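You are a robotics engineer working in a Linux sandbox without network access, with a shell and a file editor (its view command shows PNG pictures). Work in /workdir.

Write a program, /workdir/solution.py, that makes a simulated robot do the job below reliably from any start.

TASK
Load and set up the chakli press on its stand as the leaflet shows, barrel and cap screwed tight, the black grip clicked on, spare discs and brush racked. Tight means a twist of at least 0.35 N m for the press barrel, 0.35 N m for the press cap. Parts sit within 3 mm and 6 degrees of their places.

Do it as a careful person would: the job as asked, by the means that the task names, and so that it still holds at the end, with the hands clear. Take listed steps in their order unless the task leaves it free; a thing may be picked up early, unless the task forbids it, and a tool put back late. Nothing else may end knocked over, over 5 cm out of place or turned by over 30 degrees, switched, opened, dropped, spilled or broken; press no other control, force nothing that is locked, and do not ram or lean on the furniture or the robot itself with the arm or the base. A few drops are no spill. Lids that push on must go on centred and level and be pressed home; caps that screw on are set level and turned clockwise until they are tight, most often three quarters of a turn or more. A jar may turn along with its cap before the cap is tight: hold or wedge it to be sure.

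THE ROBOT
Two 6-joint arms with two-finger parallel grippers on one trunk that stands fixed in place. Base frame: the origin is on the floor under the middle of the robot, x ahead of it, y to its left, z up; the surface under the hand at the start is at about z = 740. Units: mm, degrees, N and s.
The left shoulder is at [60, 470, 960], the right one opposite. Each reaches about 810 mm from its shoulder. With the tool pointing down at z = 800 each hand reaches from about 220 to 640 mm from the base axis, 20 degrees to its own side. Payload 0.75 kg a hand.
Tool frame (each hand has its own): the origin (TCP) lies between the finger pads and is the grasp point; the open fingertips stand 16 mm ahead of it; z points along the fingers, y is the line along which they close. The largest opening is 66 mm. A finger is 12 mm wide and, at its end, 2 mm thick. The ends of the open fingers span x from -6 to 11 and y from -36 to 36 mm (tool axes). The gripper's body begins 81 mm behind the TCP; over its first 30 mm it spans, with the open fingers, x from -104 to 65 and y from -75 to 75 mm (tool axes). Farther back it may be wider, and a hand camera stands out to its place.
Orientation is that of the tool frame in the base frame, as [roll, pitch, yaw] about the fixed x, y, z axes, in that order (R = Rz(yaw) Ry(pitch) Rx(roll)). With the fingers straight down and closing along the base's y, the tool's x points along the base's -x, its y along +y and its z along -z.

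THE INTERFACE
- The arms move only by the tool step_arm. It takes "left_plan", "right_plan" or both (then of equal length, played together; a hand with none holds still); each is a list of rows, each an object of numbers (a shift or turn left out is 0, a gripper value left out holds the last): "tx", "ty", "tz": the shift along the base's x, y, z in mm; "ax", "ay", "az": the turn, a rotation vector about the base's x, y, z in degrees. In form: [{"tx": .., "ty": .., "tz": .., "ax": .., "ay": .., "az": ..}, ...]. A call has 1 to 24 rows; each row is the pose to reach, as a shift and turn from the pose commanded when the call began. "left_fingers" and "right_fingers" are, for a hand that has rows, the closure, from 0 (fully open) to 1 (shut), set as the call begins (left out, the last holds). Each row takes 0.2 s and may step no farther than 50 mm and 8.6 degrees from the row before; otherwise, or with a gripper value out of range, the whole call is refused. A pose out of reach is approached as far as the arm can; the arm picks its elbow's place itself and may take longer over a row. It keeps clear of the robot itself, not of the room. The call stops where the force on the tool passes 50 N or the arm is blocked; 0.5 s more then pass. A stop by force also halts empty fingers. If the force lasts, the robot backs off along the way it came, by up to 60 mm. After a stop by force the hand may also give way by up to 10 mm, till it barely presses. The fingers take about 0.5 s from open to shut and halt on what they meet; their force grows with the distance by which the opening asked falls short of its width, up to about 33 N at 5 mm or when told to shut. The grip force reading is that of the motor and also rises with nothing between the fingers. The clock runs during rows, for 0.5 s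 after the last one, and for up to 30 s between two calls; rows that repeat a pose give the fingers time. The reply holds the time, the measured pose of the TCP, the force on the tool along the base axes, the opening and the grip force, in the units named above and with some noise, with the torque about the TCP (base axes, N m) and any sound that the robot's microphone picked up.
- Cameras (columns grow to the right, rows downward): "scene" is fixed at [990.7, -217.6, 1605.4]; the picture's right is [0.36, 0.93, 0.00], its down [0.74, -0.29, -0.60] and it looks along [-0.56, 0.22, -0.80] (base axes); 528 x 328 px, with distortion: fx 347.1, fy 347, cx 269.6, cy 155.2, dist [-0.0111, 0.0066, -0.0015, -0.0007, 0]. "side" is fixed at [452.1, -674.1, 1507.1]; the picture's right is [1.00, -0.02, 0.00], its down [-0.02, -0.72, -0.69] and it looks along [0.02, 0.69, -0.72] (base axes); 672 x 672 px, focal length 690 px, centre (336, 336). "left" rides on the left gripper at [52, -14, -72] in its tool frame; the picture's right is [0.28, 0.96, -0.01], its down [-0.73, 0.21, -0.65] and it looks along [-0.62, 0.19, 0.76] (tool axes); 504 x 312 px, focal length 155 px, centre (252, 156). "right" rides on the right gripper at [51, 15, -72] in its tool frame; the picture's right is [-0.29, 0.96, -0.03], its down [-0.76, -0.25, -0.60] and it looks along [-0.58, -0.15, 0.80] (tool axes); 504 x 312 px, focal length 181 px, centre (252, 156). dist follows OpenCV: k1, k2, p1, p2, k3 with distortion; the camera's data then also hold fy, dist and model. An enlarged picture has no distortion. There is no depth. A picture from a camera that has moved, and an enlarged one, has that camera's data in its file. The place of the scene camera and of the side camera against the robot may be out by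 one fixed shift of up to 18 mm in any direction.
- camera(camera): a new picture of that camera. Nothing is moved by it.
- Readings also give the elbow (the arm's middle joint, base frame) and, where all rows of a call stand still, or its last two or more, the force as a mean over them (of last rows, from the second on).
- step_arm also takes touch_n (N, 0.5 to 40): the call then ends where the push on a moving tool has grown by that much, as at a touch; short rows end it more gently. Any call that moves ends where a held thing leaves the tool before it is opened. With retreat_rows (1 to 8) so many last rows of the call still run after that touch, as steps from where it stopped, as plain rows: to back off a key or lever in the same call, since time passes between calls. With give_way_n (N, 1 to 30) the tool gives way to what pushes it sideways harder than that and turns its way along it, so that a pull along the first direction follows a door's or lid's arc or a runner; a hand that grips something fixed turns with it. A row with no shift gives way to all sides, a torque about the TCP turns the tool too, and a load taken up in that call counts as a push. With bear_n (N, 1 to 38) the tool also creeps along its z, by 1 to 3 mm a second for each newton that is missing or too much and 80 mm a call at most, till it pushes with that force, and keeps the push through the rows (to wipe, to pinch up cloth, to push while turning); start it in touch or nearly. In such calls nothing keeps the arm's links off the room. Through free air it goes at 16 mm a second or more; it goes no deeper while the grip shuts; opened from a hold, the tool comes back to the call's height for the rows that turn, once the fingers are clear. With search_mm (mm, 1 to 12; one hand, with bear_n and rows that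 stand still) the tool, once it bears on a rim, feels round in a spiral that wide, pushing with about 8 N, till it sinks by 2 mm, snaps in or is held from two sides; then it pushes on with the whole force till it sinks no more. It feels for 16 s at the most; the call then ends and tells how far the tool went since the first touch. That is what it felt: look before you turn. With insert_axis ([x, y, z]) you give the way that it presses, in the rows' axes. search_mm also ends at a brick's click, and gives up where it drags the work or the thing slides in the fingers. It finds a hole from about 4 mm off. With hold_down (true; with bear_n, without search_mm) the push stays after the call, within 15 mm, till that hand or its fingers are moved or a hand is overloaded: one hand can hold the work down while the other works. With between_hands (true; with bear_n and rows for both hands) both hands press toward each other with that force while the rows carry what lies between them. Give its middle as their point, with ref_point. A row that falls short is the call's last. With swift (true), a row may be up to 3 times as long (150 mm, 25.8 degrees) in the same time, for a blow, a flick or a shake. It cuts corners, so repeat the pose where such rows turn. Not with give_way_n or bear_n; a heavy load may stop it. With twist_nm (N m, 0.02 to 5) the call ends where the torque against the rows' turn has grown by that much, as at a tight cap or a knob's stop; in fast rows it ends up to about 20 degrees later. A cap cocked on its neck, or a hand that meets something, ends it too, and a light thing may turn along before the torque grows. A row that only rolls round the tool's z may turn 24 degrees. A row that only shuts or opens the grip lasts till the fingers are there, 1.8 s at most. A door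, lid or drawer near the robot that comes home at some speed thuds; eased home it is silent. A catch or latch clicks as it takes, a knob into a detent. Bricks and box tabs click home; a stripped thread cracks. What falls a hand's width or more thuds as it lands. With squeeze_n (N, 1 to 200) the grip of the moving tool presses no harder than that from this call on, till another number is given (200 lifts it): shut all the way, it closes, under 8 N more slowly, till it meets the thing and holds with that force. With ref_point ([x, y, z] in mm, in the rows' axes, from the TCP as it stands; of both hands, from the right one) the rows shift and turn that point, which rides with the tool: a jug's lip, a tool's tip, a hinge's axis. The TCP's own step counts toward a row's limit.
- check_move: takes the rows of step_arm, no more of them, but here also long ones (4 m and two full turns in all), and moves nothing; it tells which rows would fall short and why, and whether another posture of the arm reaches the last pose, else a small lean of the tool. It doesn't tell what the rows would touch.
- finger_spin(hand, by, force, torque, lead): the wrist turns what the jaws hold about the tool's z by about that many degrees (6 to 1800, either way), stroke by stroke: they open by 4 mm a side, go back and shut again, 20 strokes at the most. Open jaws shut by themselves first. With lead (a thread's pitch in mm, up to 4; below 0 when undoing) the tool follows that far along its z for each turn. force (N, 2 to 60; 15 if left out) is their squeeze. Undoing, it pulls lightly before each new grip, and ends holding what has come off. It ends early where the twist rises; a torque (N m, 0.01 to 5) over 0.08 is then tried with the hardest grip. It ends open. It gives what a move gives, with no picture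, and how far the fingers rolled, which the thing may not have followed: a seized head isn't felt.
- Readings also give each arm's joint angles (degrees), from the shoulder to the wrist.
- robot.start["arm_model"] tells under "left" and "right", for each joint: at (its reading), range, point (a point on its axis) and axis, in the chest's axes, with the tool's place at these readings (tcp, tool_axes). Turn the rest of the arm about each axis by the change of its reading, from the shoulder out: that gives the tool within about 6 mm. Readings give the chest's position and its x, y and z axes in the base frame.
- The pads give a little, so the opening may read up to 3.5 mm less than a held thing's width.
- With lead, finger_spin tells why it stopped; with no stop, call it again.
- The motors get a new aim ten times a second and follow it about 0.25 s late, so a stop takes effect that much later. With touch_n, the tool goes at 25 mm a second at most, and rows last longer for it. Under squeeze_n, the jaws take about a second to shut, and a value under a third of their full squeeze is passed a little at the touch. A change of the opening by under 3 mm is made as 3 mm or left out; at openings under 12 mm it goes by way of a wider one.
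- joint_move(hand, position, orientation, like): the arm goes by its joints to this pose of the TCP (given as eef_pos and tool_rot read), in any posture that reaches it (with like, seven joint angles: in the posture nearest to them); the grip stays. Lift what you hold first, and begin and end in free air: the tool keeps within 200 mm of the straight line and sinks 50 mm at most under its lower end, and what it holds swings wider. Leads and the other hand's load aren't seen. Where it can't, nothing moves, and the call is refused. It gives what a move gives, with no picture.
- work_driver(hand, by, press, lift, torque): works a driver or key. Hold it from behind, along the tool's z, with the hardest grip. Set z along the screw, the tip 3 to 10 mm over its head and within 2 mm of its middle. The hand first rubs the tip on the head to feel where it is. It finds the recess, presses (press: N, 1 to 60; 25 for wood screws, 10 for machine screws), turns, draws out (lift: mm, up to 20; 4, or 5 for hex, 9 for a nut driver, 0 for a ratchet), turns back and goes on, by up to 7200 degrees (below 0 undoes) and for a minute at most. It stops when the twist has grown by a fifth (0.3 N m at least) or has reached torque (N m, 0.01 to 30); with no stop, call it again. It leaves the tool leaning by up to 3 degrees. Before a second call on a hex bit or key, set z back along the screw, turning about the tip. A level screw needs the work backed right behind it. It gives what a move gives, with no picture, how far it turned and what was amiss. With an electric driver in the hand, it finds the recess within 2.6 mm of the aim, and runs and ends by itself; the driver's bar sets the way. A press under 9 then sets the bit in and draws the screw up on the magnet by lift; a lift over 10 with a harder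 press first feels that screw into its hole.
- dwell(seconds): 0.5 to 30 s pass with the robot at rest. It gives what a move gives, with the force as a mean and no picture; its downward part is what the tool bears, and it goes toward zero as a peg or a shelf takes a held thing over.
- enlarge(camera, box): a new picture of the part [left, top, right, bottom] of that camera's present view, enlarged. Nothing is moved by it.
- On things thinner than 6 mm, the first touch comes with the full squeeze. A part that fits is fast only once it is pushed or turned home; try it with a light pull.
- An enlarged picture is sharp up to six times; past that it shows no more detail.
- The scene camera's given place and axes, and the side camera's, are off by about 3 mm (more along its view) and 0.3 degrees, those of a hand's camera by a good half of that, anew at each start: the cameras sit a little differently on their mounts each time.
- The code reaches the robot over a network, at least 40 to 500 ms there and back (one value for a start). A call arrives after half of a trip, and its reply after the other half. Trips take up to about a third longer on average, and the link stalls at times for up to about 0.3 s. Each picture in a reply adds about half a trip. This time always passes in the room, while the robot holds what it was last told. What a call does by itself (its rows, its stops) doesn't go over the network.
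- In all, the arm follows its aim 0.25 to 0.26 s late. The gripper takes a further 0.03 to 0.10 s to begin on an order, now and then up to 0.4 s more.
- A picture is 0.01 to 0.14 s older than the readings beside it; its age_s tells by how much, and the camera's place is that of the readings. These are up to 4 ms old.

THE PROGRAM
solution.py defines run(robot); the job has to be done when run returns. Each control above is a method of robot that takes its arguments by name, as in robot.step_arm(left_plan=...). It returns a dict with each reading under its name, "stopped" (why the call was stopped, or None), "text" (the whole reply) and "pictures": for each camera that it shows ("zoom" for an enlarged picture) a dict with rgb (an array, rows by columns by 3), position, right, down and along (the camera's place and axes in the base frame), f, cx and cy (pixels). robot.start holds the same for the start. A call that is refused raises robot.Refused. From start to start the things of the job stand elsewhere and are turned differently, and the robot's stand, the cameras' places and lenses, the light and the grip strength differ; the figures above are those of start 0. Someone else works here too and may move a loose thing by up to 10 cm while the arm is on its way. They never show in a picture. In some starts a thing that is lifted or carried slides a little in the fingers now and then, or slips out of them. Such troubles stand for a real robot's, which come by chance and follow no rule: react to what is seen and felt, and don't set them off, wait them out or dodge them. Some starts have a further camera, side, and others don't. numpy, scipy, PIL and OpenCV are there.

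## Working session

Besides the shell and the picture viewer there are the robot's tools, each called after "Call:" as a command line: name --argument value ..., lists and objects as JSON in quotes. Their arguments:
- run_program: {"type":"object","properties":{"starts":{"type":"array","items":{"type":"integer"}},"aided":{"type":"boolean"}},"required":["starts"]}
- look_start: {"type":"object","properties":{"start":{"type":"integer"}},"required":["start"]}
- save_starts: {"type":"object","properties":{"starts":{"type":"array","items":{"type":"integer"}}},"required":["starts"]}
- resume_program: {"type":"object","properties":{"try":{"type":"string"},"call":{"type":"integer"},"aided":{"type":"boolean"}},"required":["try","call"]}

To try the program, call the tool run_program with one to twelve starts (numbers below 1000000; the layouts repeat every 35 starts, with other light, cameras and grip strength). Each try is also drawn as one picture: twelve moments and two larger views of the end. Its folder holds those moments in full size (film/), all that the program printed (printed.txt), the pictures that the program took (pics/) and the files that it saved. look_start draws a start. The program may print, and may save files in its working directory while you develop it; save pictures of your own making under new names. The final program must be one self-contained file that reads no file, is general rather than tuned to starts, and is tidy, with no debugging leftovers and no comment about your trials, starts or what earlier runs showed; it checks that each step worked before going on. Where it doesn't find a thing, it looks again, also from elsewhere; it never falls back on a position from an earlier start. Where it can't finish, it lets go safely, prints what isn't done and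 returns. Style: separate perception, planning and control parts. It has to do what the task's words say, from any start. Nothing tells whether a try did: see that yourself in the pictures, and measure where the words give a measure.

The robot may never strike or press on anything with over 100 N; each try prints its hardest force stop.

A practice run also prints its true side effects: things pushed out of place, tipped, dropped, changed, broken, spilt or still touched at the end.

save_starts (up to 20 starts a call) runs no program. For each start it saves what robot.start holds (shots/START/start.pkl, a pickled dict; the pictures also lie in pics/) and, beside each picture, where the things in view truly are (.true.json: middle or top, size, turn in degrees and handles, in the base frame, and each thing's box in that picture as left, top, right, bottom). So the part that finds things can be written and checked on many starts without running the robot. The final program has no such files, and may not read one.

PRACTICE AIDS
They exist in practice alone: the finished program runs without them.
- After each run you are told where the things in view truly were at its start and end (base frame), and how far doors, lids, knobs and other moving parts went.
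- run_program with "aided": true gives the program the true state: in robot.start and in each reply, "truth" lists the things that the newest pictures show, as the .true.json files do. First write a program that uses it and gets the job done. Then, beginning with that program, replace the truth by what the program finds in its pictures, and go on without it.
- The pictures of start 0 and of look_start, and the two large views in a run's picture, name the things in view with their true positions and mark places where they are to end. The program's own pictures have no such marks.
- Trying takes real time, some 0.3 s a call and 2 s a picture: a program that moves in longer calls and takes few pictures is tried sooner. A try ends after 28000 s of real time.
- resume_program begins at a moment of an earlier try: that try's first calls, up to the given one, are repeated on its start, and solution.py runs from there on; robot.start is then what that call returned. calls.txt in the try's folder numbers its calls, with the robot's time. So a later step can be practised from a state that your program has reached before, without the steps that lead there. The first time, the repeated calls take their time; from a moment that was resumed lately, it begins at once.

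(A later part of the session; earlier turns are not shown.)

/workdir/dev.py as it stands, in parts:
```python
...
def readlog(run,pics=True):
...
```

```bash
cd /workdir; cat src/f_scene.py src/i_looking.py
```

```text
# ============================================================================ perception: the things on the table

class Part:
    """One thing of the job, at the scale of this press."""

    def __init__(self, kind, scale):
        self.kind, self.name, self.scale = kind, kind.name, scale
        self.shape = kind.shape.scaled(scale)
        corners = self.shape.corners
        self.middle = (corners.min(axis=0) + corners.max(axis=0)) / 2
        self.pose = None
        self.mounted = False    # whether it rides on the stand
        turns = [turn(Z * a) for a in np.arange(0, 360, kind.period or 10)]
        flips = [np.eye(4), turn(X * 180, self.middle)][:1 + kind.reversible]
        self.symmetries = np.array([a @ b for b in flips for a in turns])

    @property
    def centre(self):
        return carry(self.pose, self.middle)

    def resting(self, tilt=0, height=0):
        """Its pose when it lies with this tilt, its middle over the origin."""
        pose = turn(Y * tilt) @ shift(-self.middle)
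        return shift(Z * (height - carry(pose, self.shape.corners)[:, 2].min())) @ pose

    def ways_to_lie(self, tilt, height=0, step=12):
        """Its poses when it lies with this tilt, turned every way in steps of so many degrees."""
        period = (180 if self.kind.reversible else 360) if tilt else self.kind.period
        return [turn(Z * yaw) @ self.resting(tilt, height) for yaw in np.arange(0, period or 1, step)]

    def settled(self, pose, tolerance=3):
        """A pose that is nearly one of rest, made exactly so."""
        for tilt, _ in self.kind.rests:
            for wanted in (tilt, 180 - tilt)[:1 + self.kind.reversible]:
                excess = angle_between(pose[:3, 2], Z) - wanted
                if abs(excess) < tolerance:
                    return turn(unit(np.cross(pose[:3, 2], Z)) * excess, carry(pose, self.middle)) @ pose
        return pose

    def offset(self, pose, other):
        """How far apart two poses of this part are, in mm and in degrees, its symmetries aside."""
        tilt = angle_between(pose[:3, 2], other[:3, 2])
        angle = min(tilt, 180 - tilt) if self.kind.reversible else tilt
        if self.kind.period:
            angle = min(length(difference(alike, other)[3:]) for alike in pose @ self.symmetries)
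        return length(carry(pose - other, self.middle)), angle

    def solids(self):
        return [carry(self.pose, hull.corners) for hull, _ in self.shape.solids]

    def screens(self, pose):
        """The shape and pose of the holder that may hide its foot, if it stands as it does in one."""
        (radius, height), (tilt, raised) = self.kind.holder, self.kind.rests[0]
        if height <= raised or abs(angle_between(pose[:3, 2], Z) - tilt) > 20:
            return []
        foot = [*carry(pose, self.middle)[:2], carry(pose, self.shape.corners)[:, 2].min()]
        return [(Shape(50).prism(polygon(radius, -5, 8), height + 5), shift(foot))]

    def overlaps(self, pose, other):
        def reaches_into(a, a_pose, b, b_pose):
            core = a.middle + 0.6 * (np.r_[a.shape.corners, [a.middle]] - a.middle)
            return b.shape.distance(carry(inverse(b_pose) @ a_pose, core)).min() < (8 if a.kind is b.kind else 0)
        return reaches_into(self, pose, other, other.pose) or reaches_into(other, other.pose, self, pose)


@dataclass
class Match:
    """Where pictures put a part: `score` is the share of its edges that they bear out, `shown` their length."""
    pose: np.ndarray
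    score: float = 0.0
    shown: float = 0.0

    @property
    def good(self):
        return self.score > 0.42 and self.shown > 40

    @property
    def evidence(self):
        return (self.score - 0.4) * np.sqrt(self.shown)

    @property
    def sure(self):
        return self.score > 0.6 and self.evidence > 7


def match(part, pose, views, sigmas, reaches, blockers=(), play=(0, 0, 0), axes=np.eye(3)):
    """Fit a part to pictures whose cameras may each be out by `play` mm along their own axes.

    `sigmas` tell how far it may be shifted along, and turned about, the axes; `blockers` may hide it.
    """
    middle = carry(pose, part.middle)

    def placed(x):
        return shift(axes @ x[:3]) @ turn(axes @ x[3:6], middle) @ pose

    def sight(number, view):
        back = inverse(view.pose)
        return Sight(view, part.shape, lambda x: shift(x[6 + 3 * number:][:3]) @ back @ placed(x),
                     [(shape, back @ place, 0.3) for shape, place in blockers])

    sights = [sight(*numbered) for numbered in enumerate(views)]
    fit = fit_edges(sights, np.r_[sigmas, np.tile(play, len(views))], reaches)
    return Match(placed(fit.unknowns), fit.score, fit.counts.sum() * part.shape.spacing)


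def match_held(part, view, tool, squash, wobble):
    """Fit a part that is held, perhaps squashed, and may have slid or swung between the pads."""
    flatten = tool @ np.diag([1, squash, 1, 1]) @ inverse(tool)
    view.blockers = [blocker for blocker in view.blockers if blocker[0] is not part.shape]

    def fit_from(pose):
        return match(part, pose, [view], [2, 0.5, 2, wobble, 4, wobble], [4, 2.5, 1.5, 1, 0.7], axes=tool[:3, :3])

    found = fit_from(flatten @ part.pose)
    if found.score < 0.62:
        swung = [turn(tool[:3, 1] * angle, carry(tool, Z * 8)) @ flatten @ part.pose for angle in range(-36, 37, 12)]
        slid = [shift(s) @ pose for pose in swung for s in likely_shifts(view, part.shape, pose, 10, 1, tool[:3, ::2])]
        found = max([found] + [fit_from(pose) for pose in slid],
                    key=lambda other: (other.score - (0.25 if other is found else 0.3)) * other.shown)
    show("held", [Contour(view, part.shape, inverse(view.pose) @ found.pose)], f"{found.score:.2f}")  # DEV
    found.pose = inverse(flatten) @ found.pose
    found.pose = frame(found.pose[:3, 3], found.pose[:3, 1], found.pose[:3, 2])
    return found


def best_views(part, pose, views, count=3):
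    """The views that show most of a part."""
    sparse = part.shape.thinned(60)
    shares = []
    for view in views:
        seen_as = inverse(view.pose) @ pose
        contour = Contour(view, sparse, seen_as) if view.contains(view.project(carry(seen_as, part.middle)), -30) else ()
        shares.append(len(contour) and len(contour) / contour.total)
    return [views[i] for i in np.argsort(shares)[::-1][:count] if shares[i] > 0.5]


def search(part, poses, views, spots, step, count):
    """The likeliest places of a part that lies, in one of these poses, somewhere on a grid of spots."""
    sparse = part.shape.thinned(100)
    guesses = [(score, shift(spots[row, column]) @ pose) for pose in poses
               for score, row, column in summits(vote(views, sparse, pose, spots, step, 160), 3, count)]
    tried, matches = [], []
    for _, pose in sorted(guesses, key=lambda guess: -guess[0]):
        if len(tried) < count and all(length(carry(pose - p, part.middle)) > 2.5 * step
                                      or angle_between(pose[:3, 2], p[:3, 2]) > 30 for p in tried):
            tried.append(pose)
            if chosen := best_views(part, pose, views):
                found = match(part, pose, chosen, [5, 5, 4, 6, 6, 12], [7, 4, 2.5, 1.5], part.screens(pose), (1, 1, 0))
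                found.score -= max(0.0, echo(part, found.pose, chosen) - 0.25)
                matches.append(found)
    return matches


def echo(part, pose, views):
    """How well a part also fits when slid on by its own size: so it does where only a long edge was matched."""
    size, sparse = np.ptp(part.shape.corners, axis=0).max(), part.shape.thinned(100)
    ways = [sign * way for way in (pose[:3, 2], unit(np.cross(pose[:3, 2] + 1e-3 * X, Z))) for sign in (1, -1)]
    supports = [np.concatenate([Contour(view, sparse, inverse(view.pose) @ shift(way * size) @ pose).support(0.9)
                                for view in views]) for way in ways]
    return max(support.sum() / (len(support) + 10) for support in supports)


def find_board(views, stand, side, top):
    """The board to one side of the stand: the corners of its top."""
    shape = Shape(5).prism(rectangle(-152, 152, -120, 120, -BOARD_HEIGHT), BOARD_HEIGHT)
    spots = grid(340, 580, -100, 100, 8) + [0, stand[1, 3] + side * 280, top]
    guesses = [(score, shift(spots[row, column]) @ turn(Z * yaw)) for yaw in range(-24, 25, 3)
               for score, row, column in summits(vote(views, shape.thinned(150), turn(Z * yaw), spots, 14, 900), 2, 1)]
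    boards = []
    for _, pose in sorted(guesses, key=lambda guess: -guess[0])[:4]:
        def placed(x):
            return nudged(pose, [*x[:3], 0, 0, x[3]]) @ np.diag([1 + x[4], 1 + x[5], 1, 1])
        sights = [Sight(view, shape, lambda x, back=inverse(view.pose): back @ placed(x)) for view in views]
        fit = fit_edges(sights, [20, 20, 2, 5, 0.04, 0.04], [20, 12, 6, 3, 2])
        oddness = np.maximum(np.abs(fit.unknowns[4:]) - 0.07, 0).sum()
        boards.append((fit.score - 4 * oddness, carry(placed(fit.unknowns), shape.corners[4:])))
    return max(boards, key=lambda board: board[0])[1]


def find_table_edge(views, height, things):
    """The table's near edge, as a pose whose x axis points onto the table. `things` are points known to be on it."""
    shape = Shape(8).line(-Y * 400, Y * 400)
    shape.solids.append((Hull(rectangle(1, 2, -400, 400, -2), rectangle(1, 2, -400, 400, -1)), None))
    edges = []
    for yaw in np.arange(-14, 14.1, 0.5):
        pose = turn(Z * yaw)
        nearest = carry(inverse(pose), things)[:, 0].min()
        spots = grid(nearest - 120, nearest + 10, 0, 0, 3) + Z * height
        edges += [(score, shift(spots[row, 0]) @ pose)
                  for score, row, _ in summits(vote(views, shape, pose, spots, 4, 900), 2, 1)]
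    score, pose = max(edges, key=lambda edge: edge[0])
    say("table edge", score, pose[0, 3], heading(pose[:, 0]))  # DEV
    return pose if score > 0.55 else shift([things[:, 0].min(), 0, height])


class Scene:
    """What is known of the table and of everything on it."""

    def __init__(self, stand_pose, scale):
        self.scale = scale
        self.stand = Part(STAND, scale)
        self.stand.pose = stand_pose
        self.table = stand_pose[2, 3] - STAND_HEIGHT * scale
        self.parts = [Part(kind, scale) for kind in
                      [DISC] * len(SLOTS) + [RING, STAR, BARREL, DOUGH, PLUNGER, WING, CAP, GRIP, BRUSH]]
        self.boards, self.holders, self.edge = [], [], None
        self.mirages = []       # (kind, place) of finds that a closer look did not bear out

    def part(self, kind):
        return next(part for part in self.parts if part.kind is kind)

    def known(self, *but):
        return [part for part in [self.stand, *self.parts] if part.pose is not None and part not in but]

    def move_stand(self, pose):
        change = pose @ inverse(self.stand.pose)
        for part in self.known():
            if part.mounted or part is self.stand:
                part.pose = change @ part.pose

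    def chart(self, views):
        """Find the boards and the table's edge."""
        self.boards = [find_board(views, self.stand.pose, side, self.table + BOARD_HEIGHT) for side in (1, -1)]
        self.edge = find_table_edge(views, self.table, np.vstack(self.boards + self.stand.solids()))

    def note_holders(self):
        """Mark the room that the rack, blocks and holder take under and beside the parts that came on them."""
        for part in self.known(self.stand):
            radius, height = part.kind.holder
            if radius:
                self.holders.append(polygon(radius, self.table + BOARD_HEIGHT + height, 12, centre=part.centre))

    def ground(self, spots):
        """The spots, set on the table, on a board or on the stand."""
        spots = spots * [1, 1, 0] + Z * self.table
        for corners, height in zip([self.stand.solids()[0], *self.boards], [STAND_HEIGHT * self.scale] + 2 * [BOARD_HEIGHT]):
            inside = Hull(corners + Z * 50, corners - Z * 50).distance(spots.reshape(-1, 3)) < 0
            spots[inside.reshape(spots.shape[:-1]), 2] = self.table + height
        return spots

    def plausible(self, part, found):
        """Whether a part could be where it was found: over the table, not sunk into it, and clear of the others.

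        A sure find may reach into the place of another part, which it will have pushed aside.
        """
        centre = carry(found.pose, part.middle)
        sunk = self.ground(centre[None])[0, 2] - carry(found.pose, part.shape.corners)[:, 2].min()
        return (carry(inverse(self.edge), centre)[0] > 0 and sunk < 6 + 10 * (part.kind is not DISC)
                and not any(kind is part.kind and length(place - centre) < 10 for kind, place in self.mirages)
                and all(length(other.centre - centre) > 12 for other in self.known(part))
                and not any(part.overlaps(found.pose, other) for other in self.known(part)
                            if other.kind is part.kind or not found.sure))

    def recognise(self, views, area=(220, 720, -600, 620), step=5):
        """Look in the pictures for the missing parts, first as they usually lie. Returns the doubtful finds."""
        spots = self.ground(grid(*area, step))
        doubtful = []
        for usual_only, least in ((True, 0.55), (False, 0.45)):
            missing = [part for part in self.parts if part.pose is None]
            offers = []
            for part in {part.name: part for part in missing}.values():
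                count = 4 + 5 * sum(other.kind is part.kind for other in self.parts)
                poses = [pose for rest in part.kind.rests[:1 if usual_only else None] for pose in part.ways_to_lie(*rest)]
                offers += [(found, part.kind) for found in search(part, poses, views, spots, step, count)
                           if found.score > least]
            for found, kind in sorted(offers, key=lambda offer: -offer[0].evidence):
                part = next((part for part in missing if part.kind is kind and part.pose is None), None)
                if part and self.plausible(part, found):
                    part.pose = part.settled(found.pose)
                    say("found", part.name, part.centre, part.pose[:3, 2], found.score, found.evidence)  # DEV
                    doubtful += [part] * int(found.evidence < 9)
        return doubtful

    def neighbours(self, part, *but):
        return [other for other in self.known(part, *but) if length(other.centre - part.centre) < 170]

    def refine(self, part, views, reach=0, sigmas=(3, 3, 2.5, 3, 3, 6), tips=()):
        """Fit a part to close pictures, near where it is thought to be, or else tipped from there by some angles."""
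        def best_of(poses):
            return max((match(part, pose, views, sigmas, [4, 2.5, 1.5, 1], others + part.screens(pose), play)
                        for pose in poses), key=lambda found: found.evidence)

        others = [(other.shape, other.pose) for other in self.neighbours(part)]
        play = (0.5, 0.5, 1) if len(views) > 1 else (0, 0, 1)
        shifts = [np.zeros(3)]
        if reach:
            ray = unit(part.centre - views[-1].pose[:3, 3])
            shifts += [5 * ray, -5 * ray, *likely_shifts(views[-1], part.shape, part.pose, reach, 2)]
        found = best_of(shift(s) @ part.pose for s in shifts)
        if tips and found.score < 0.6:
            tipped = best_of(part.pose @ turn(axis * angle) for angle in tips for axis in polygon(1, 0, 8))
            found = tipped if tipped.score > max(0.5, found.score + 0.05) else found
        show(part.name, [Contour(views[-1], part.shape, inverse(views[-1].pose) @ found.pose)], f"{found.score:.2f}")  # DEV
        say("  see", part.name, found.score, int(found.shown), carry(found.pose - part.pose, part.middle), difference(found.pose, part.pose)[3:])  # DEV
        return found


# ============================================================================ control: moving and looking

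class Scout:
    """Moves the hands through free air and keeps the scene up to date with their cameras."""

    def __init__(self, robot):
        self.arms = [Arm(robot, name) for name in ("left", "right")]
        self.scene = self.planner = self.active = None

    def travel(self, arm, goal, speed=200):
        """Bring a tool to a pose, with the other arm out of the way."""
        if self.active is not arm:
            self.park()
            arm.jump(arm.chain.solve(parking(arm)))     # a stop of either arm resets the commands of both
            self.active = arm
        path = np.linspace(arm.q, arm.chain.solve(goal), 20)
        if self.planner:
            rise, path = self.planner.route(arm, goal)
            if len(rise) > 1:
                arm.follow(rise, speed, rest=0)     # in a call of its own, or the soft joints would cut the corner
        arm.follow(path, speed)
        if not arm.command_known or length((arm.pose - goal)[:3, 3]) > 9:
            say("resync", arm.command_known, difference(arm.pose, goal))  # DEV
            arm.jump(path[-1])

    def park(self):
        if self.active:
            arm = self.active
            self.travel(arm, parking(arm))
            if arm.load:
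                arm.load.pose = arm.pose @ inverse(arm.grasp)
            self.active = None

    def view_from(self, arm, pose, points=None, margin=0):
        self.travel(arm, pose)
        return arm.look(points, margin)

    def get_bearings(self):
        """Calibrate both arms on the stand, then find everything else."""
        for arm in self.arms:
            arm.jump(arm.chain.solve(parking(arm)))
        for _ in range(3):
            calibration = Calibration(self.arms)
            if all(self.calibrate(arm, calibration) for arm in self.arms):
                break
        else:
            raise Stuck("the stand was not found")
        note("cal", calibration.stand, calibration.scale, {a.name: (a.offsets, a.mount) for a in self.arms})  # DEV
        views = self.survey()
        self.scene = Scene(calibration.stand, calibration.scale)
        self.scene.chart(views)
        self.planner = Planner(self.scene, self.arms)
        note("survey", None)  # DEV
        if not self.recognise(views):
            self.find_missing()
        self.scene.note_holders()
        note("scene", self.scene.boards, self.scene.edge, [p.pose for p in self.scene.parts])  # DEV

    def calibrate(self, arm, calibration):
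        def add_view(point, distance, yaw, lean, margin):
            pose = viewpoint(arm, point, distance, yaw, lean)
            if pose is not None:
                calibration.add_stand(arm, self.view_from(arm, pose, point, margin))

        self.travel(arm, shift([480, arm.side * 400, 930]) @ DOWN)
        views = []
        for gap in (20, WIDEST):
            arm.set_gap(gap)
            views.append(arm.look(arm.pose[:3, 3], gap / 2 + 14))
        calibration.add_fingers(arm, views)
        for y, yaw in ((0, 40), (120, 0), (-120, 70)):
            if calibration.stand is None:
                add_view(np.array([460, y, TABLE_ROUGHLY]), 380, yaw * arm.side, 0, 190)
        if calibration.stand is None:
            return False
        for station in ((400, 0, 40), (260, 0, 0), (240, 80, 0), (240, 155, 0), (230, 0, 30), (240, -80, 0), (240, -155, 0)):
            add_view(calibration.stand[:3, 3], *station, 115)
        return calibration.review(arm)

    def survey(self, yaw=0):
        """Pictures of the whole table from above."""
        views = []
        for arm in sorted(self.arms, key=lambda arm: arm is not self.active):
            for y, rows in ((140, (280, 400, 520, 640)), (420, (640, 520, 400, 280))):
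                for x in rows:
                    spot = np.array([x, y * arm.side, TABLE_ROUGHLY + 20])
                    pose = viewpoint(arm, spot, 360, yaw - heading(spot - arm.chain.shoulder))
                    if pose is not None:
                        views.append(self.view_from(arm, pose, spot, 135))
        return views

    def handier(self, point, bonus=0):
        """The empty hand that is nearer to a point, with a bonus (mm) for the one that is at work."""
        return min((arm for arm in self.arms if not arm.load),
                   key=lambda arm: length(point - arm.chain.shoulder) - bonus * (arm is self.active))

    def inspect(self, *parts):
        """See the stand, and parts on it from two sides or four. Tells whether they all show about where they should."""
        for afresh in (False, True):
            options = [(*self.planner.vantages(arm, parts[0], afresh), arm) for arm in self.arms]
            _, poses, arm = min(options, key=lambda option: option[0] - 12 * ((option[2] is self.active) != afresh))
            views = []
            for pose in poses:
                self.travel(arm, pose)
                if not views and not self.check_stand(arm):
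                    raise Mishap("the stand has moved")
                views.append([arm.look(np.vstack(part.solids()), 8) for part in parts])
            finds = [self.scene.refine(part, own, tips=(5, 10)) for part, own in zip(parts, zip(*views))]
            if finds and all(found.good for found in finds):
                for part, found in zip(parts, finds):
                    part.pose = found.pose
                return True
        return False

    def views_of(self, point, distance, stations, margin):
        """Pictures of a point from several (yaw, lean)."""
        arm = self.handier(point, 120)
        poses = [viewpoint(arm, point, distance, *station) for station in stations]
        return [self.view_from(arm, pose, point, margin) for pose in poses if pose is not None]

    def recognise(self, views, **area):
        """Find missing parts in pictures, with a closer look at doubtful finds. Tells whether none is missing now."""
        scene = self.scene
        scene.mirages = []
        for _ in range(4):
            known_mirages = len(scene.mirages)
            for part in sorted(scene.recognise(views, **area), key=lambda part: part.centre[1]):
                close = self.views_of(part.centre, 220, [(0, 0), (70, 25)], 60)
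                found = scene.refine(part, close, 8) if close else Match(part.pose)
                if found.score + part.kind.ragged > 0.5 and scene.plausible(part, found):
                    part.pose = part.settled(found.pose)
                else:
                    scene.mirages.append((part.kind, part.centre))
                    part.pose = None
            if len(scene.mirages) == known_mirages:
                break
        return all(part.pose is not None for part in scene.parts)

    def find_missing(self, near=None):
        """Search for the parts whose place is not known: round a point first, then all over the table."""
        if near is not None:
            x, y = near[:2]
            views = [view for step in ((-70, 0), (0, 70), (70, 0), (0, -70)) for view in
                     self.views_of(np.array([x + step[0], y + step[1], self.scene.table + 20]), 330, [(0, 0)], 130)]
            if self.recognise(views, area=(x - 160, x + 160, y - 160, y + 160)):
                return
        for yaw in (40, -40):
            if self.recognise(self.survey(yaw)):
                return
        raise Stuck("not found: " + ", ".join(part.name for part in self.scene.parts if part.pose is None))

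    def refind(self, part, near=None):
        near = part.centre if near is None else near
        part.pose, part.mounted = None, False
        self.find_missing(near)

    def see_stand(self, view, reach):
        """Bring the stand's pose up to date from a picture. Tells whether it showed there."""
        scene = self.scene
        blockers = [(part.shape, part.pose) for part in scene.neighbours(scene.stand)]
        pose, fit = fit_in_view(view, scene.stand.shape, scene.stand.pose, [reach, reach, 1.5, 0, 0, reach / 2],
                                reach, blockers)
        show("stand", [Contour(view, scene.stand.shape, inverse(view.pose) @ pose, [(s, inverse(view.pose) @ p, .8) for s, p in blockers])], f"{fit.score:.2f}")  # DEV
        say("  see stand", fit.score, fit.counts, fit.unknowns[[0, 1, 2, 5]])  # DEV
        if fit.score < 0.5 or fit.counts[0] < 50:
            return False
        scene.move_stand(pose)
        return True

    def check_stand(self, arm):
        """See the stand from where a hand is, else from farther off. Tells whether it is about where it was."""
        stand, before, here = self.scene.stand, self.scene.stand.pose, arm.pose
        seen = self.see_stand(arm.look(np.vstack(stand.solids())), 8)
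        if not seen:
            self.refind_stand()
        stayed = stand.offset(stand.pose, before)[0] < 10
        if stayed and not seen:
            self.travel(arm, here, 120)
        return stayed

    def refind_stand(self):
        scene = self.scene
        for station in ((0, 0), (70, 10), (-70, 10)):
            for view in self.views_of(scene.stand.pose[:3, 3], 380, [station], 190):
                if self.see_stand(view, 25):
                    return
                pose, fit = spot_stand(view, scene.stand.shape)
                if fit.score > 0.6:
                    scene.move_stand(shift([*pose[:2, 3], scene.stand.pose[2, 3]]) @ turn(Z * heading(pose[:, 0])))
                    if self.see_stand(view, 25):
                        return
        raise Stuck("the stand was not found")
```

```bash
cd /workdir; ./ovs 035_start95 318 320 324 330 376 388
```

```text
(no output)
```

View /workdir/v/a.jpg

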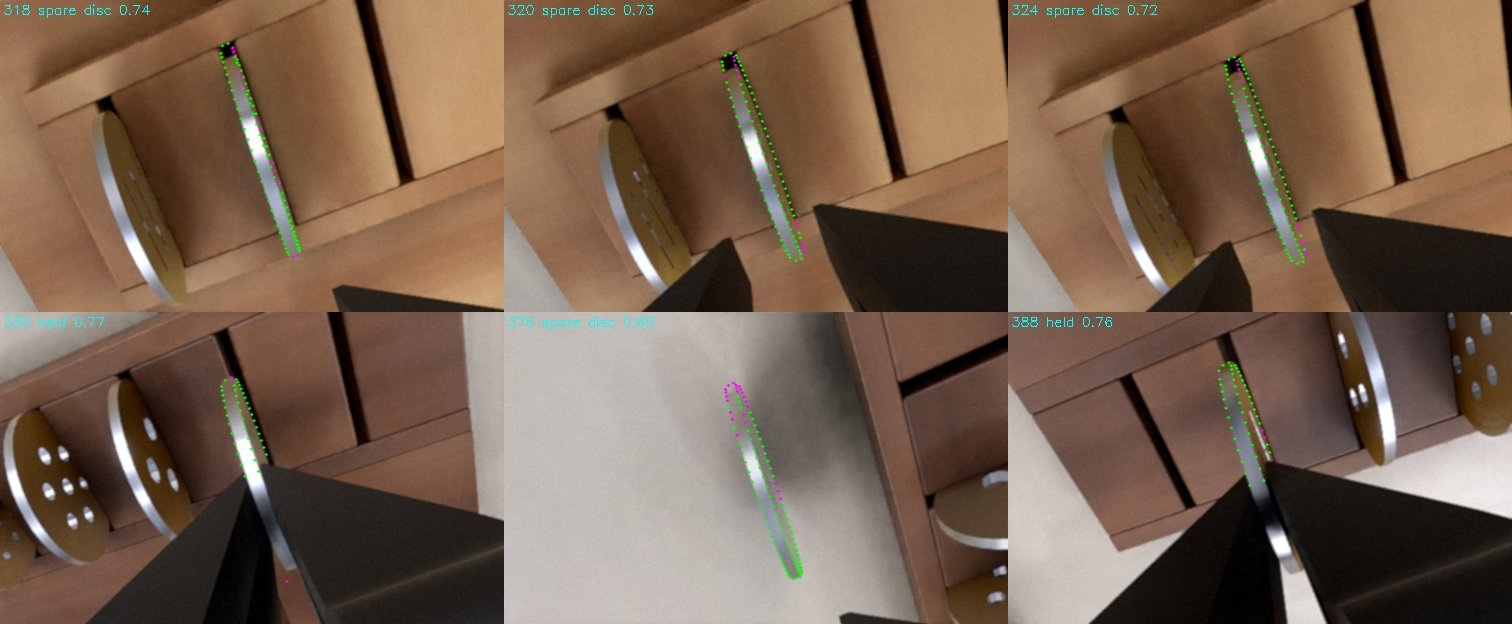

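```bash
cd /workdir; cat dev.py | head -70; cat tru.py; cat > exp/dz.py <<'E'
import sys,re,glob,numpy as np
sys.path.insert(0,'/workdir')
from dev import *
for run in sorted(glob.glob('/workdir/runs/03[015]_start*')):
    name=run.split('/')[-1]
    tr=None;cal=None;sc=None
    try:
        for n,k,r in readlog(name,False):
            if n=='note':
                if k=='cal': cal=r
                if k=='scene': sc=r;break
            elif r.get('truth'):
                tr=tr or {}
                for t in r['truth']: tr[t['name']]=t
    except Exception as e: print(name,e); continue
    if sc is None: continue
    s=cal[1]; table=cal[0][2,3]-26*s
    D=[t for n,t in tr.items() if 'disc' in n and 'star' not in n and 'rack' not in n]
    out=[]
    for p in sc[2][:6]:
        c=(p@[0,0,1.2*s,1])[:3]; t=min(D,key=lambda t:np.linalg.norm(t['centre']-c))
        out.append(f"{c[2]-t['centre'][2]:4.1f}/{t['centre'][2]-table-22.5*s:4.1f}")
    print(name,' '.join(out))
E
python exp/dz.py
```

```text
import os
os.environ['OPENBLAS_NUM_THREADS']='1'
import glob,pickle,json,time,itertools
for _f in sorted(glob.glob('/workdir/src/[a-y]_*.py')): exec(compile(open(_f).read(),_f,'exec'))
np.set_printoptions(precision=2,suppress=True,linewidth=170)
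from scipy.spatial.transform import Rotation as Rot
def rpose(r,h):
    P=shift(r[h+'_eef_pos']); P[:3,:3]=Rot.from_euler('xyz',r[h+'_tool_rot'],degrees=True).as_matrix(); return P
def draw(view,contours,sc=1,text=''):
    im=cv2.resize(view.rgb,None,fx=sc,fy=sc,interpolation=cv2.INTER_CUBIC)
    for c in contours:
        for u,s in zip(c.pixels,c.support()):
            cv2.circle(im,tuple((((u+.5)*sc-.5)*16).astype(int)),12,(0,255,0) if s>.4 else (255,0,255),-1,cv2.LINE_AA,4)
    cv2.putText(im,text,(3,14),0,.45,(0,255,255),1)
    return im
def sheet(ims,cols,name='v/a.jpg',size=None):
    if size: ims=[cv2.resize(i,None,fx=min(size[0]/i.shape[1],size[1]/i.shape[0]),fy=min(size[0]/i.shape[1],size[1]/i.shape[0]),interpolation=cv2.INTER_AREA) for i in ims]
    h=max(i.shape[0] for i in ims);w=max(i.shape[1] for i in ims)
    M=np.zeros((h*((len(ims)+cols-1)//cols),w*cols,3),np.uint8)
    for k,i in enumerate(ims): M[h*(k//cols):h*(k//cols)+i.shape[0],w*(k%cols):w*(k%cols)+i.shape[1]]=i
    cv2.imwrite('/workdir/'+name,M[...,::-1],[1,90])
def S(s): return np.diag([s,s,s,1.])
def note(*a): pass
def say(*a): print(*[round(float(x),2) if isinstance(x,(float,np.floating)) else x for x in a])
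def show(*a): pass
def readlog(run,pics=True):
    if not os.path.isdir(run): run=glob.glob(f'/workdir/runs/{run}')[0]
    f=open(run+'/log.pkl','rb')
    while True:
        try: n,k,r=pickle.load(f)
        except Exception: return
        if n!='note' and pics:
            for p in (r.get('pictures') or {}).values(): p['rgb']=cv2.imdecode(np.frombuffer(p['rgb'],np.uint8),1)
        yield n,k,r
def plot(series,title='',size=(480,330),lines=False,xl=None,yl=None):
    im=np.full((size[1],size[0],3),255,np.uint8); A=np.vstack([np.c_[x,y] for x,y in series]); lo,hi=A.min(0),A.max(0)
    if xl: lo[0],hi[0]=xl
    if yl: lo[1],hi[1]=yl
    f=lambda p:(np.array([30,size[1]-18])+(np.array(p)-lo)/(hi-lo+1e-9)*[size[0]-40,-size[1]+30]).astype(int)
    for a in (0,1):
        r=(hi[a]-lo[a])/5+1e-9; st=10**np.floor(np.log10(r)); st*=5 if r/st>5 else 2 if r/st>2 else 1
        for t in np.arange(np.ceil(lo[a]/st),hi[a]/st)*st:
            p,q=lo.copy(),hi.copy(); p[a]=q[a]=t; cv2.line(im,f(p),f(q),(220,220,220) if abs(t)>1e-9 else (120,120,120)); cv2.putText(im,f'{t:.3g}',f(p)+([-8,13] if a==0 else [-29,3]),0,.33,(0,0,0))
    for (x,y),c in zip(series,itertools.cycle([(220,0,0),(0,0,220),(0,160,0),(200,120,0),(160,0,160),(0,160,160)])):
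        P=f(np.c_[x,y])
        for p in P: cv2.circle(im,p,1,c,-1)
        if lines: cv2.polylines(im,[P.astype(np.int32)],False,c)
    cv2.putText(im,title,(40,14),0,.45,(0,0,0)); return im
class Stub: pass
def views009(run):
    V=[];tag=None
    for n,k,r in readlog(run):
        if n=='start': rb=Stub(); rb.start=r; A={h:Arm(rb,h) for h in('left','right')}
        if n=='note' and k!='lag': tag=k
        if n!='note' and 'left_eef_pos' in r: last=r
        if n=='enlarge':
            a=A[k['camera']]; a.read(last); v=View(r['pictures']['zoom']); v.arm=a; v.joints=a.measured; v.gap=a.gap; v.tag=tag; V.append(v)
    return A,V,rb.start
def seat(v):
    a=v.arm; v.pose=a.chain.pose(v.joints+a.offsets)@a.mount; v.blockers=[(fingers_shape(round(v.gap)),inverse(a.mount),1.0)]; return v
def cal009(s):
    A,V,st=views009(f'009_start{s}'); stand,scale,c=pickle.load(open(f'/workdir/runs/009_start{s}/cal.pkl','rb'))
    for h,a in A.items(): a.offsets,a.mount=c[h]
    return A,[seat(v) for v in V],stand,scale
S009=[1,2,8,10,13,15,17,19,21,22,25,32]

def replay(run):
    """arms (calibrated as logged), views with .n (call number) and .arm, notes"""
    V=[];N={};i=-1
    for n,k,r in readlog(run):
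import json,glob,sys,pickle,os
import numpy as np
def load(s):
    out={}
    for f in sorted(glob.glob(f'shots/{s}/pics/*.true.json')):
        for t in json.load(open(f))['things']:
            out[(t['name'],tuple(t['centre']))]=t
    return list(out.values())
if __name__=='__main__':
    S=sorted(int(x) for x in os.listdir('shots'))
    names=sorted({t['name'] for s in S for t in load(s)})
    print(names)
    for n in sys.argv[1:]:
        print(n)
        for s in S:
            for t in load(s):
                if t['name']==n: print(s,*[int(v) for v in t['centre']],'|',*[int(v) for v in t['size']],'|',t['yaw'],t['tilt'],t['foot_top_z'])
030_start0  0.6/13.4  0.6/13.4  4.8/13.4  0.5/13.4  1.2/13.4  0.5/13.4
030_start13 -0.8/11.2 -0.7/11.2 -1.2/11.2 -1.4/11.2 -1.1/11.2 -19.8/30.2
030_start14 -19.5/31.5  0.3/11.5  0.3/11.5  0.4/11.5  0.1/11.5 -0.3/11.5
030_start15  1.1/11.8 -20.2/32.8 -20.0/32.8  1.3/11.8  0.6/11.8  1.0/11.8
030_start17  0.8/12.0 -18.7/32.0  0.6/12.0  0.9/12.0  0.8/12.0  1.0/12.0
030_start20 -19.5/33.0 -0.1/12.0  0.4/12.0  0.1/12.0  0.3/12.0 -0.4/12.0
030_start22  0.0/11.0  0.5/11.0  0.3/11.0  0.2/11.0 -0.3/11.0  0.2/11.0
030_start23  3.2/11.2  3.9/11.2  3.1/11.2  2.2/11.2  3.0/11.2  2.5/11.2
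030_start4  1.5/12.7  0.7/12.7  0.9/12.7  0.9/12.7  0.6/12.7  1.1/12.7
030_start5 -20.8/32.8 -1.6/12.8 -1.3/12.8 -1.3/12.8 -1.0/12.8 -2.0/12.8
030_start7  0.2/10.5 -0.1/10.5  0.1/10.5  0.1/10.5  0.1/10.5 -0.2/10.5
030_start8 -1.4/14.5 -2.1/14.5 -1.5/14.5 -1.2/14.5 -1.1/14.5 -12.3/14.5
031_start24 -0.8/10.8 -0.4/10.8 -0.4/10.8 -0.4/10.8 -19.1/29.8 -0.5/10.8
031_start26 -2.0/12.9 -1.6/12.9 -2.4/12.9 -1.8/12.9 -1.9/12.9 -2.1/12.9
031_start27  0.1/11.1 -0.0/11.1 -18.6/30.1 -0.3/11.1 -0.2/11.1  0.5/11.1
031_start28 -2.7/14.4 -2.4/14.4 -1.5/14.4 -20.9/33.4 -1.8/14.4 -2.0/14.4
031_start35  0.6/13.7 -1.2/13.7 -0.5/13.7  0.2/13.7 -0.1/13.7 -0.4/13.7
031_start38 -0.4/11.4 -0.2/11.4 -0.2/11.4 -0.1/11.4 -21.5/32.4 -0.7/11.4
031_start39  1.2/12.0  0.3/12.0 -0.1/12.0  0.2/12.0  0.5/12.0  0.6/12.0
031_start40 -2.8/13.7 -2.3/13.7 -2.3/13.7 -22.1/33.7 -2.4/13.7 -1.9/13.7
031_start50 -21.2/33.2 -0.1/12.2 -0.5/12.2 -0.2/12.2 -21.0/33.2 -0.2/12.2
031_start58  2.6/11.7  1.3/11.7  2.0/11.7  1.8/11.7  1.8/11.7  2.3/11.7
031_start60  2.4/10.8  2.0/10.8  2.1/10.8  2.2/10.8  1.7/10.8  1.8/10.8
031_start67  0.1/12.6  0.1/12.6  0.8/12.6  0.6/12.6  0.8/12.6  2.6/12.6
035_start102 -0.4/13.0 -0.2/13.0 -0.7/13.0  0.2/13.0 -0.0/13.0 -0.1/13.0
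035_start11 -0.2/11.4 -0.1/11.4  0.0/11.4 -0.2/11.4 -0.1/11.4  0.4/11.4
035_start29  0.4/12.3 -0.2/12.3  0.2/12.3 -0.1/12.3 -0.2/12.3 -0.1/12.3
035_start30  0.4/ 9.0  0.5/ 9.0  1.5/ 9.0  1.5/ 9.0  0.8/ 9.0  0.7/ 9.0
035_start31  0.9/11.0  0.9/11.0  0.5/11.0  0.9/11.0  1.0/11.0  0.7/11.0
035_start34  1.6/12.1  1.6/12.1  1.8/12.1  2.2/12.1  1.2/12.1  2.3/12.1
035_start39  0.6/11.8  0.4/11.8  0.3/11.8  0.1/11.8  0.6/11.8  0.5/11.8
035_start71 -1.0/13.0 -0.5/13.0 -0.8/13.0 -0.9/13.0 -0.5/13.0 -0.7/13.0
035_start88  2.5/11.3  2.2/11.3 -19.5/32.3  2.5/11.3  2.7/11.3  2.5/11.3
035_start95  1.7/10.4  1.6/10.4  1.7/10.4  1.9/10.4  2.5/10.4  2.3/10.4
035_start98 -1.9/14.3 -0.7/14.3 -2.0/14.3 -2.3/14.3 -20.8/33.3 -2.1/14.3
```

```bash
cd /workdir; ./lg 035_start88 335 470 | grep -v "resync" | cut -c1-130 | head -90
```

```text
335 held star disc 0.87 242 45.1 [0.6 -0.2 1.2] [-0.6 -0.0 -1.0]
335 lookout [0. 0. 0.]
336 see stand 0.67 [95] [1.0 -0.4 0.4 0.2]
337 see ring 0.81 377 [-0.8 -0.9 0.] [-0. 0. -0.3]
338 settle [-0.26 -0.3 -0.3 -0.2 0.1 0.2]
346 see stand 0.79 [269] [-0.9 0.1 -0.5 -0.3]
349 see star disc 0.81 342 [0.7 0.6 -0.6] [0.2 0.2 0.4]
349 SITS star disc [0.16 -29.0 -0.9] [0.4 0.3 -0.1] 0.39
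349 SITS star disc [0.16 -29.0 -0.9] [0.4 0.3 -0.1] 0.39
349 STEP barrel 9.39 left [0. 0. 34.] [0.9 0. -0.3] [466. 360. 759.3] [5. 59. 48. -0. 90. 1.]
351 see barrel 0.7 617 [-0.85 -3.4 1.4] [0.0 1.1 -0.3]
353 see barrel 0.76 602 [0.2 -0.0 0.4] [0.1 1.3 0.0]
353 see barrel 0.74 1220 [0.0 0.1 -0.7] [-0.0 -0.0 -0.0]
354 settle [0.57 -0.2 1.3 0.1 0.0 -0.1]
356 closed barrel gap 48.3 of 49.36 [0.3 0.2 -0.1 -0.0 0.0 -0.0]
359 held barrel 0.73 535 48.3 [-0.3 0.4 -0.2] [0.0 0.8 -0.1]
360 down 2 [-2.73 -0.9 -1.4 0.1 0.2 -0.3]
365 STEP barrel 0.09 left [0. 0. 81.] [0.1 0. -0.9] False [15. 18. 107. 1. 46. -6.]
368 see barrel 0.67 747 [0.2 -0.2 -1.0] [-0.1 0.2 -0.0]
370 see barrel 0.67 745 [-0.3 -0.0 0.5] [0.0 0.4 -0.0]
370 see barrel 0.67 1492 [-0.0 0.0 -0.0] [-0.0 -0.0 -0.0]
371 settle [0.1 -0.11 0.3 0.0 0.2 0.0]
373 closed barrel gap 48.7 of 49.36 [-0.2 -0.3 0.2 0.0 0.3 -0.0]
376 held barrel 0.64 680 48.7 [-0.2 0.0 -0.4] [0.0 0.0 -0.0]
376 lookout [0. 0. 0.]
377 see stand 0.83 [107] [-0.6 0.0 0.6 -0.1]
378 see ring 0.83 170 [1.4 1.2 0.] [0. -0. 0.3]
379 settle [-1.2 0.04 -2.3 0.3 0.3 -0.1]
381 settle [-0.61 -0.0 0.5 0.0 0.0 0.0]
382 rim 0 3 [0.07 0.4 -1.3] [0.1 -0.0 -0.0]
383 rim 0 6 [-1.5 1.64 -1.7] [-0.3 -0.4 0.0]
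384 settle [-0.41 -0.4 -4.1 0.2 0.1 0.0]
385 held barrel 0.67 705 48.7 [2.0 0.1 -0.3] [-0.2 3.3 0.0]
388 held barrel 0.69 702 48.7 [0.0 -0.0 0.0] [-0.0 0.0 0.]
388 lookout [0. 0. 0.]
389 see stand 0.87 [82] [1.0 -0.2 -0.4 0.2]
390 see ring 0.85 187 [-0.7 0.1 0.] [-0. 0. -0.1]
391 settle [-1.43 0.5 -2.4 0.4 0.1 -0.1]
393 settle [-1.25 0.0 -2.1 0.2 0.1 -0.1]
394 rim 0 3 [0.29 1.4 -0.9] [-0.2 -0.1 -0.1]
395 rim 0 6 [-0.73 2.0 -1.1] [-0.5 -0.4 -0.0]
396 settle [-1.78 -0.2 -4.2 0.1 0.2 -0.0]
398 settle [-1.05 0.2 0.0 0.2 0.3 -0.1]
399 held barrel 0.68 697 48.5 [1.8 0.1 -0.5] [-0.2 3.0 0.0]
402 held barrel 0.67 700 48.5 [0.0 0.0 0.] [-0.0 0.0 0.0]
402 lookout [0. 0. 0.]
403 see stand 0.84 [121] [-0.7 0.4 0.2 -0.2]
404 see ring 0.87 212 [0.6 -0.1 0.] [0. -0. 0.2]
405 settle [-1.13 0.5 -2.4 0.2 0.2 0.0]
407 settle [-0.82 0.2 -1.3 0.1 0.1 -0.1]
408 rim 0 3 [0.59 0.3 -1.] [-0.2 -0.0 -0.0]
409 rim 0 6 [-0.92 1.6 -1.5] [-0.6 -0.2 0.0]
410 settle [-1.31 0.1 -2.9 0.0 0.2 -0.0]
412 settle [-1.21 1.0 -2.8 0.1 0.3 0.0]
413 held barrel 0.64 710 48.5 [1.8 0.2 -0.5] [-0.2 3.2 0.0]
416 held barrel 0.65 710 48.5 [0. -0.0 -0.1] [0.0 -0.0 -0.0]
416 lookout [0. 0. 0.]
417 see stand 0.86 [73] [0.1 -0.1 -0.1 0.1]
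418 see ring 0.84 207 [-0.0 -0.0 0.] [-0. 0. -0.1]
419 settle [-1.23 0.2 -2.3 0.2 0.0 -0.1]
421 settle [-1.08 -0.0 -1.5 0.1 0.2 -0.1]
422 rim 0 3 [0.37 0.2 -0.9] [-0.2 0.1 0.4]
423 rim 0 6 [-0.49 0.8 -1.1] [-0.4 -0.0 0.5]
424 settle [-0.68 0.5 -2.8 0.3 0.3 -0.1]
425 held barrel 0.63 715 48.5 [1.5 0.1 -0.5] [-0.1 2.6 0.0]
425 MISHAP the barrel did not go in
428 down 2 [-0.54 0.4 -0.2 -0.0 0.1 0.0]
432 STEP barrel 0.43 left [0. 0. 81.] [0.2 0. -0.9] False [34. 48. 58. -1. 58. 5.]
434 see barrel 0.68 760 [-1.7 0.8 -0.6] [0.1 0.4 -0.0]
436 see barrel 0.7 752 [1.52 -0.7 0.1] [-0.1 0.1 -0.0]
436 see barrel 0.69 1515 [-0.7 0.3 -0.1] [0.1 0.1 -0.0]
437 settle [0.05 -0.7 2.8 0.1 -0.0 0.1]
440 closed barrel gap 48.3 of 49.36 [-0.4 -0.6 -0.8 -0.1 0.0 0.0]
443 held barrel 0.66 707 48.3 [0.0 0.1 -0.6] [-0.0 -0.1 0.]
443 lookout [0. 0. 0.]
444 see stand 0.89 [70] [-0. -0.2 0.2 0.0]
445 see ring 0.83 197 [0. 0.0 0.] [-0. 0. -0.]
446 settle [-1.5 0.76 -1.1 0.2 0.1 -0.2]
448 settle [-0.58 -0.0 -2.4 0.2 0.1 0.0]
449 rim 0 3 [1.04 -0.3 -5.6] [0.3 0.1 0.0]
450 down 2 [0.8 -0.55 4.2 -0.1 -0.3 0.1]
456 see stand 0.77 [219] [0.2 0.3 -0.3 -0.0]
459 see barrel 0.7 1367 [-1.06 0.5 0.0] [0.1 0.5 -0.0]
459 SITS barrel [-0.25 -29.9 5.7] [0.0 -0.0 4.2] 0.17
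459 SITS barrel [-0.25 -29.9 5.7] [0.0 -0.0 4.2] 0.17
461 see barrel 0.73 642 [-0.3 -0.2 -1.] [-0.6 -0.2 -0.0]
463 see barrel 0.72 657 [0.0 -1.0 2.2] [-0.8 -0.1 -0.0]
463 see barrel 0.73 1300 [0.0 0.4 -0.9] [0.0 -0.0 -0.0]
464 settle [0.62 -0.1 2.1 -0.1 -0.2 0.2]
466 closed barrel gap 48.3 of 49.36 [0.3 0.5 -1.0 0.1 0.2 0.1]
```

```bash
cd /workdir; for r in 028 030 031; do ./rs $r; done | cut -c1-140; ./lg 035_start88 820 900 | grep -v "resync" | cut -c1-130 | grep -A32 "closed black"
```

```text
0: d1 d4! d1 d1 d1 d1 d1 rin1 sta0 bar0 bar1! dou1! dou0
11: d1 d1 d1 d1 d1 d1 rin4 sta0 bar1 dou1 plu2 win0! win1 cap2 bla1 bru1
14: d1 d1 d1 d1 d1 d1 rin1 sta0 bar1 dou1
18: d1 d1 d1 d1 d1 d1 rin1 sta0 bar7! bar9! bar1 dou1 plu1 win1 cap2 bla1 bru0 bru1
19: d1 d1 d1 d1 d1 d1 rin1 sta0 bar1 dou1 plu1 win1 cap2 bla1 bru1
20: d0 d4! d1 d0 d4! d5! d1 d1 d1 d1 d1 rin1 sta0 bar1!!!! dou1! dou0
21: d0 d1 d0 d1 d0 d4! d1 d4 d1 d1 rin1 sta0 bar1 dou1 plu1 win1 cap2 bla1 bru1
3: d1 d1 d1 d1 d4! d0 d4! d1 d1 rin1 sta0 bar0
4: d4! d6! d4! d11! d0 d0 d5! d4!
5: d1 d1 d0
6: d1 d1 d1 d1 d1 d1 rin1 sta0 bar1 dou1 plu1 win1 cap3 bla1 bru0 bru0 bru0 bru1
7: d1 d1 d4! d0 d0! d1 d1 d1 d1 rin1 sta0 bar0
0: d0! d0!
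13: d1 d1 d1 d1 d1 d1 rin1 sta0 bar1 dou1 plu1 win1 cap5 bla1 bru1
14: d2 d1 d1 d1 d1 d1 rin2 sta0 bar1 dou1 plu1 win5 cap2 bla1 bru1
15: d1 d1 d1 d1 d1 d1 rin0 rin1 sta0 bar0
17: d1 d1 d1 d1 d1 d1 rin2 sta0 bar1 dou1 plu1 win1 cap2 bla1 bru0 bru1
20: d0 d1 d0 d1 d1 d1 d1 d1 rin1 sta0 bar1 dou1 plu1 win1 cap2 bla1 bru1
22: d1 d1 d1 d1 d1 d1 rin1 sta0 bar1 dou1 plu2 win4 cap0 cap2 bla1 bru1
23: d1 d1 d1 d1 d1 d1 rin1 sta0 bar1 dou1
4: d1 d1 d1 d1 d1 d1 rin1 sta0 bar0!
5: d1 d1 d1 d1 d1 d1 rin1 sta0 bar1 dou1 plu1 win1 cap5 bla1! bla1! bla1! bla1! bla1! bla1!
7: d1 d1 d1 d1 d1 d1 rin1 sta0 bar1 dou1 plu1 win1 cap2 bla1 bru1
8: d1 d0 d0! d1 d1 d1 d1 d1 rin2 sta0 bar1 dou1 plu1 win1 cap3 bla1 bru0 bru1
24: d1 d1 d1 d1 d2 d1 rin3 sta0 bar1 dou1 plu1 win1 cap3 bla1 bru1
26: d0 d1 d1 d1 d1 d1 d1 rin1 sta0 bar1 dou1 plu1 win8 cap3 bla0 bla1 bru1
27: d1 d1 d1 d1 d1 d1 rin1 sta0 bar1 dou1 plu1 win1 cap3 bla1 bru1
28: d1 d1 d1 d1 d1 d1 rin1 sta0 bar1 dou1 plu1 win0! win0! win0! win0! win0! win0!
35: d1 d1 d1 d1 d1 d1 rin2 sta0 bar0 bar4 dou1 plu1 win1 cap0 cap3 bla1 bru1
38: d1 d1 d1 d1 d1 d1 rin6 sta0 bar0
39: d1 d1 d1 d1 d1 d1 rin5 sta0 bar1 dou1 plu8! plu0
40: d1 d1 d1 d1 d1 d1 rin1 sta0 bar1 dou1 plu1 win0! win0! win0! win6 cap3 bla1 bru1
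50: d1 d1 d1 d1 d1 d1 rin0 rin2 sta0 bar1 dou1 plu1 win1 cap3 bla1 bru1
58: d1 d1 d1 d1 d1 d1 rin1 sta0 bar7 dou1 plu1 win0 win24! win3 cap3 bla1 bru1
60: d1 d1 d1 d1 d1 d1 rin1 sta0 bar1 dou1 plu1 win0! win1! win1! win1
67: d1 d1 d1 d1 d1 d1 rin1 sta0 bar3! bar1 dou1 plu1 win2 cap3 bla1 bru1
```

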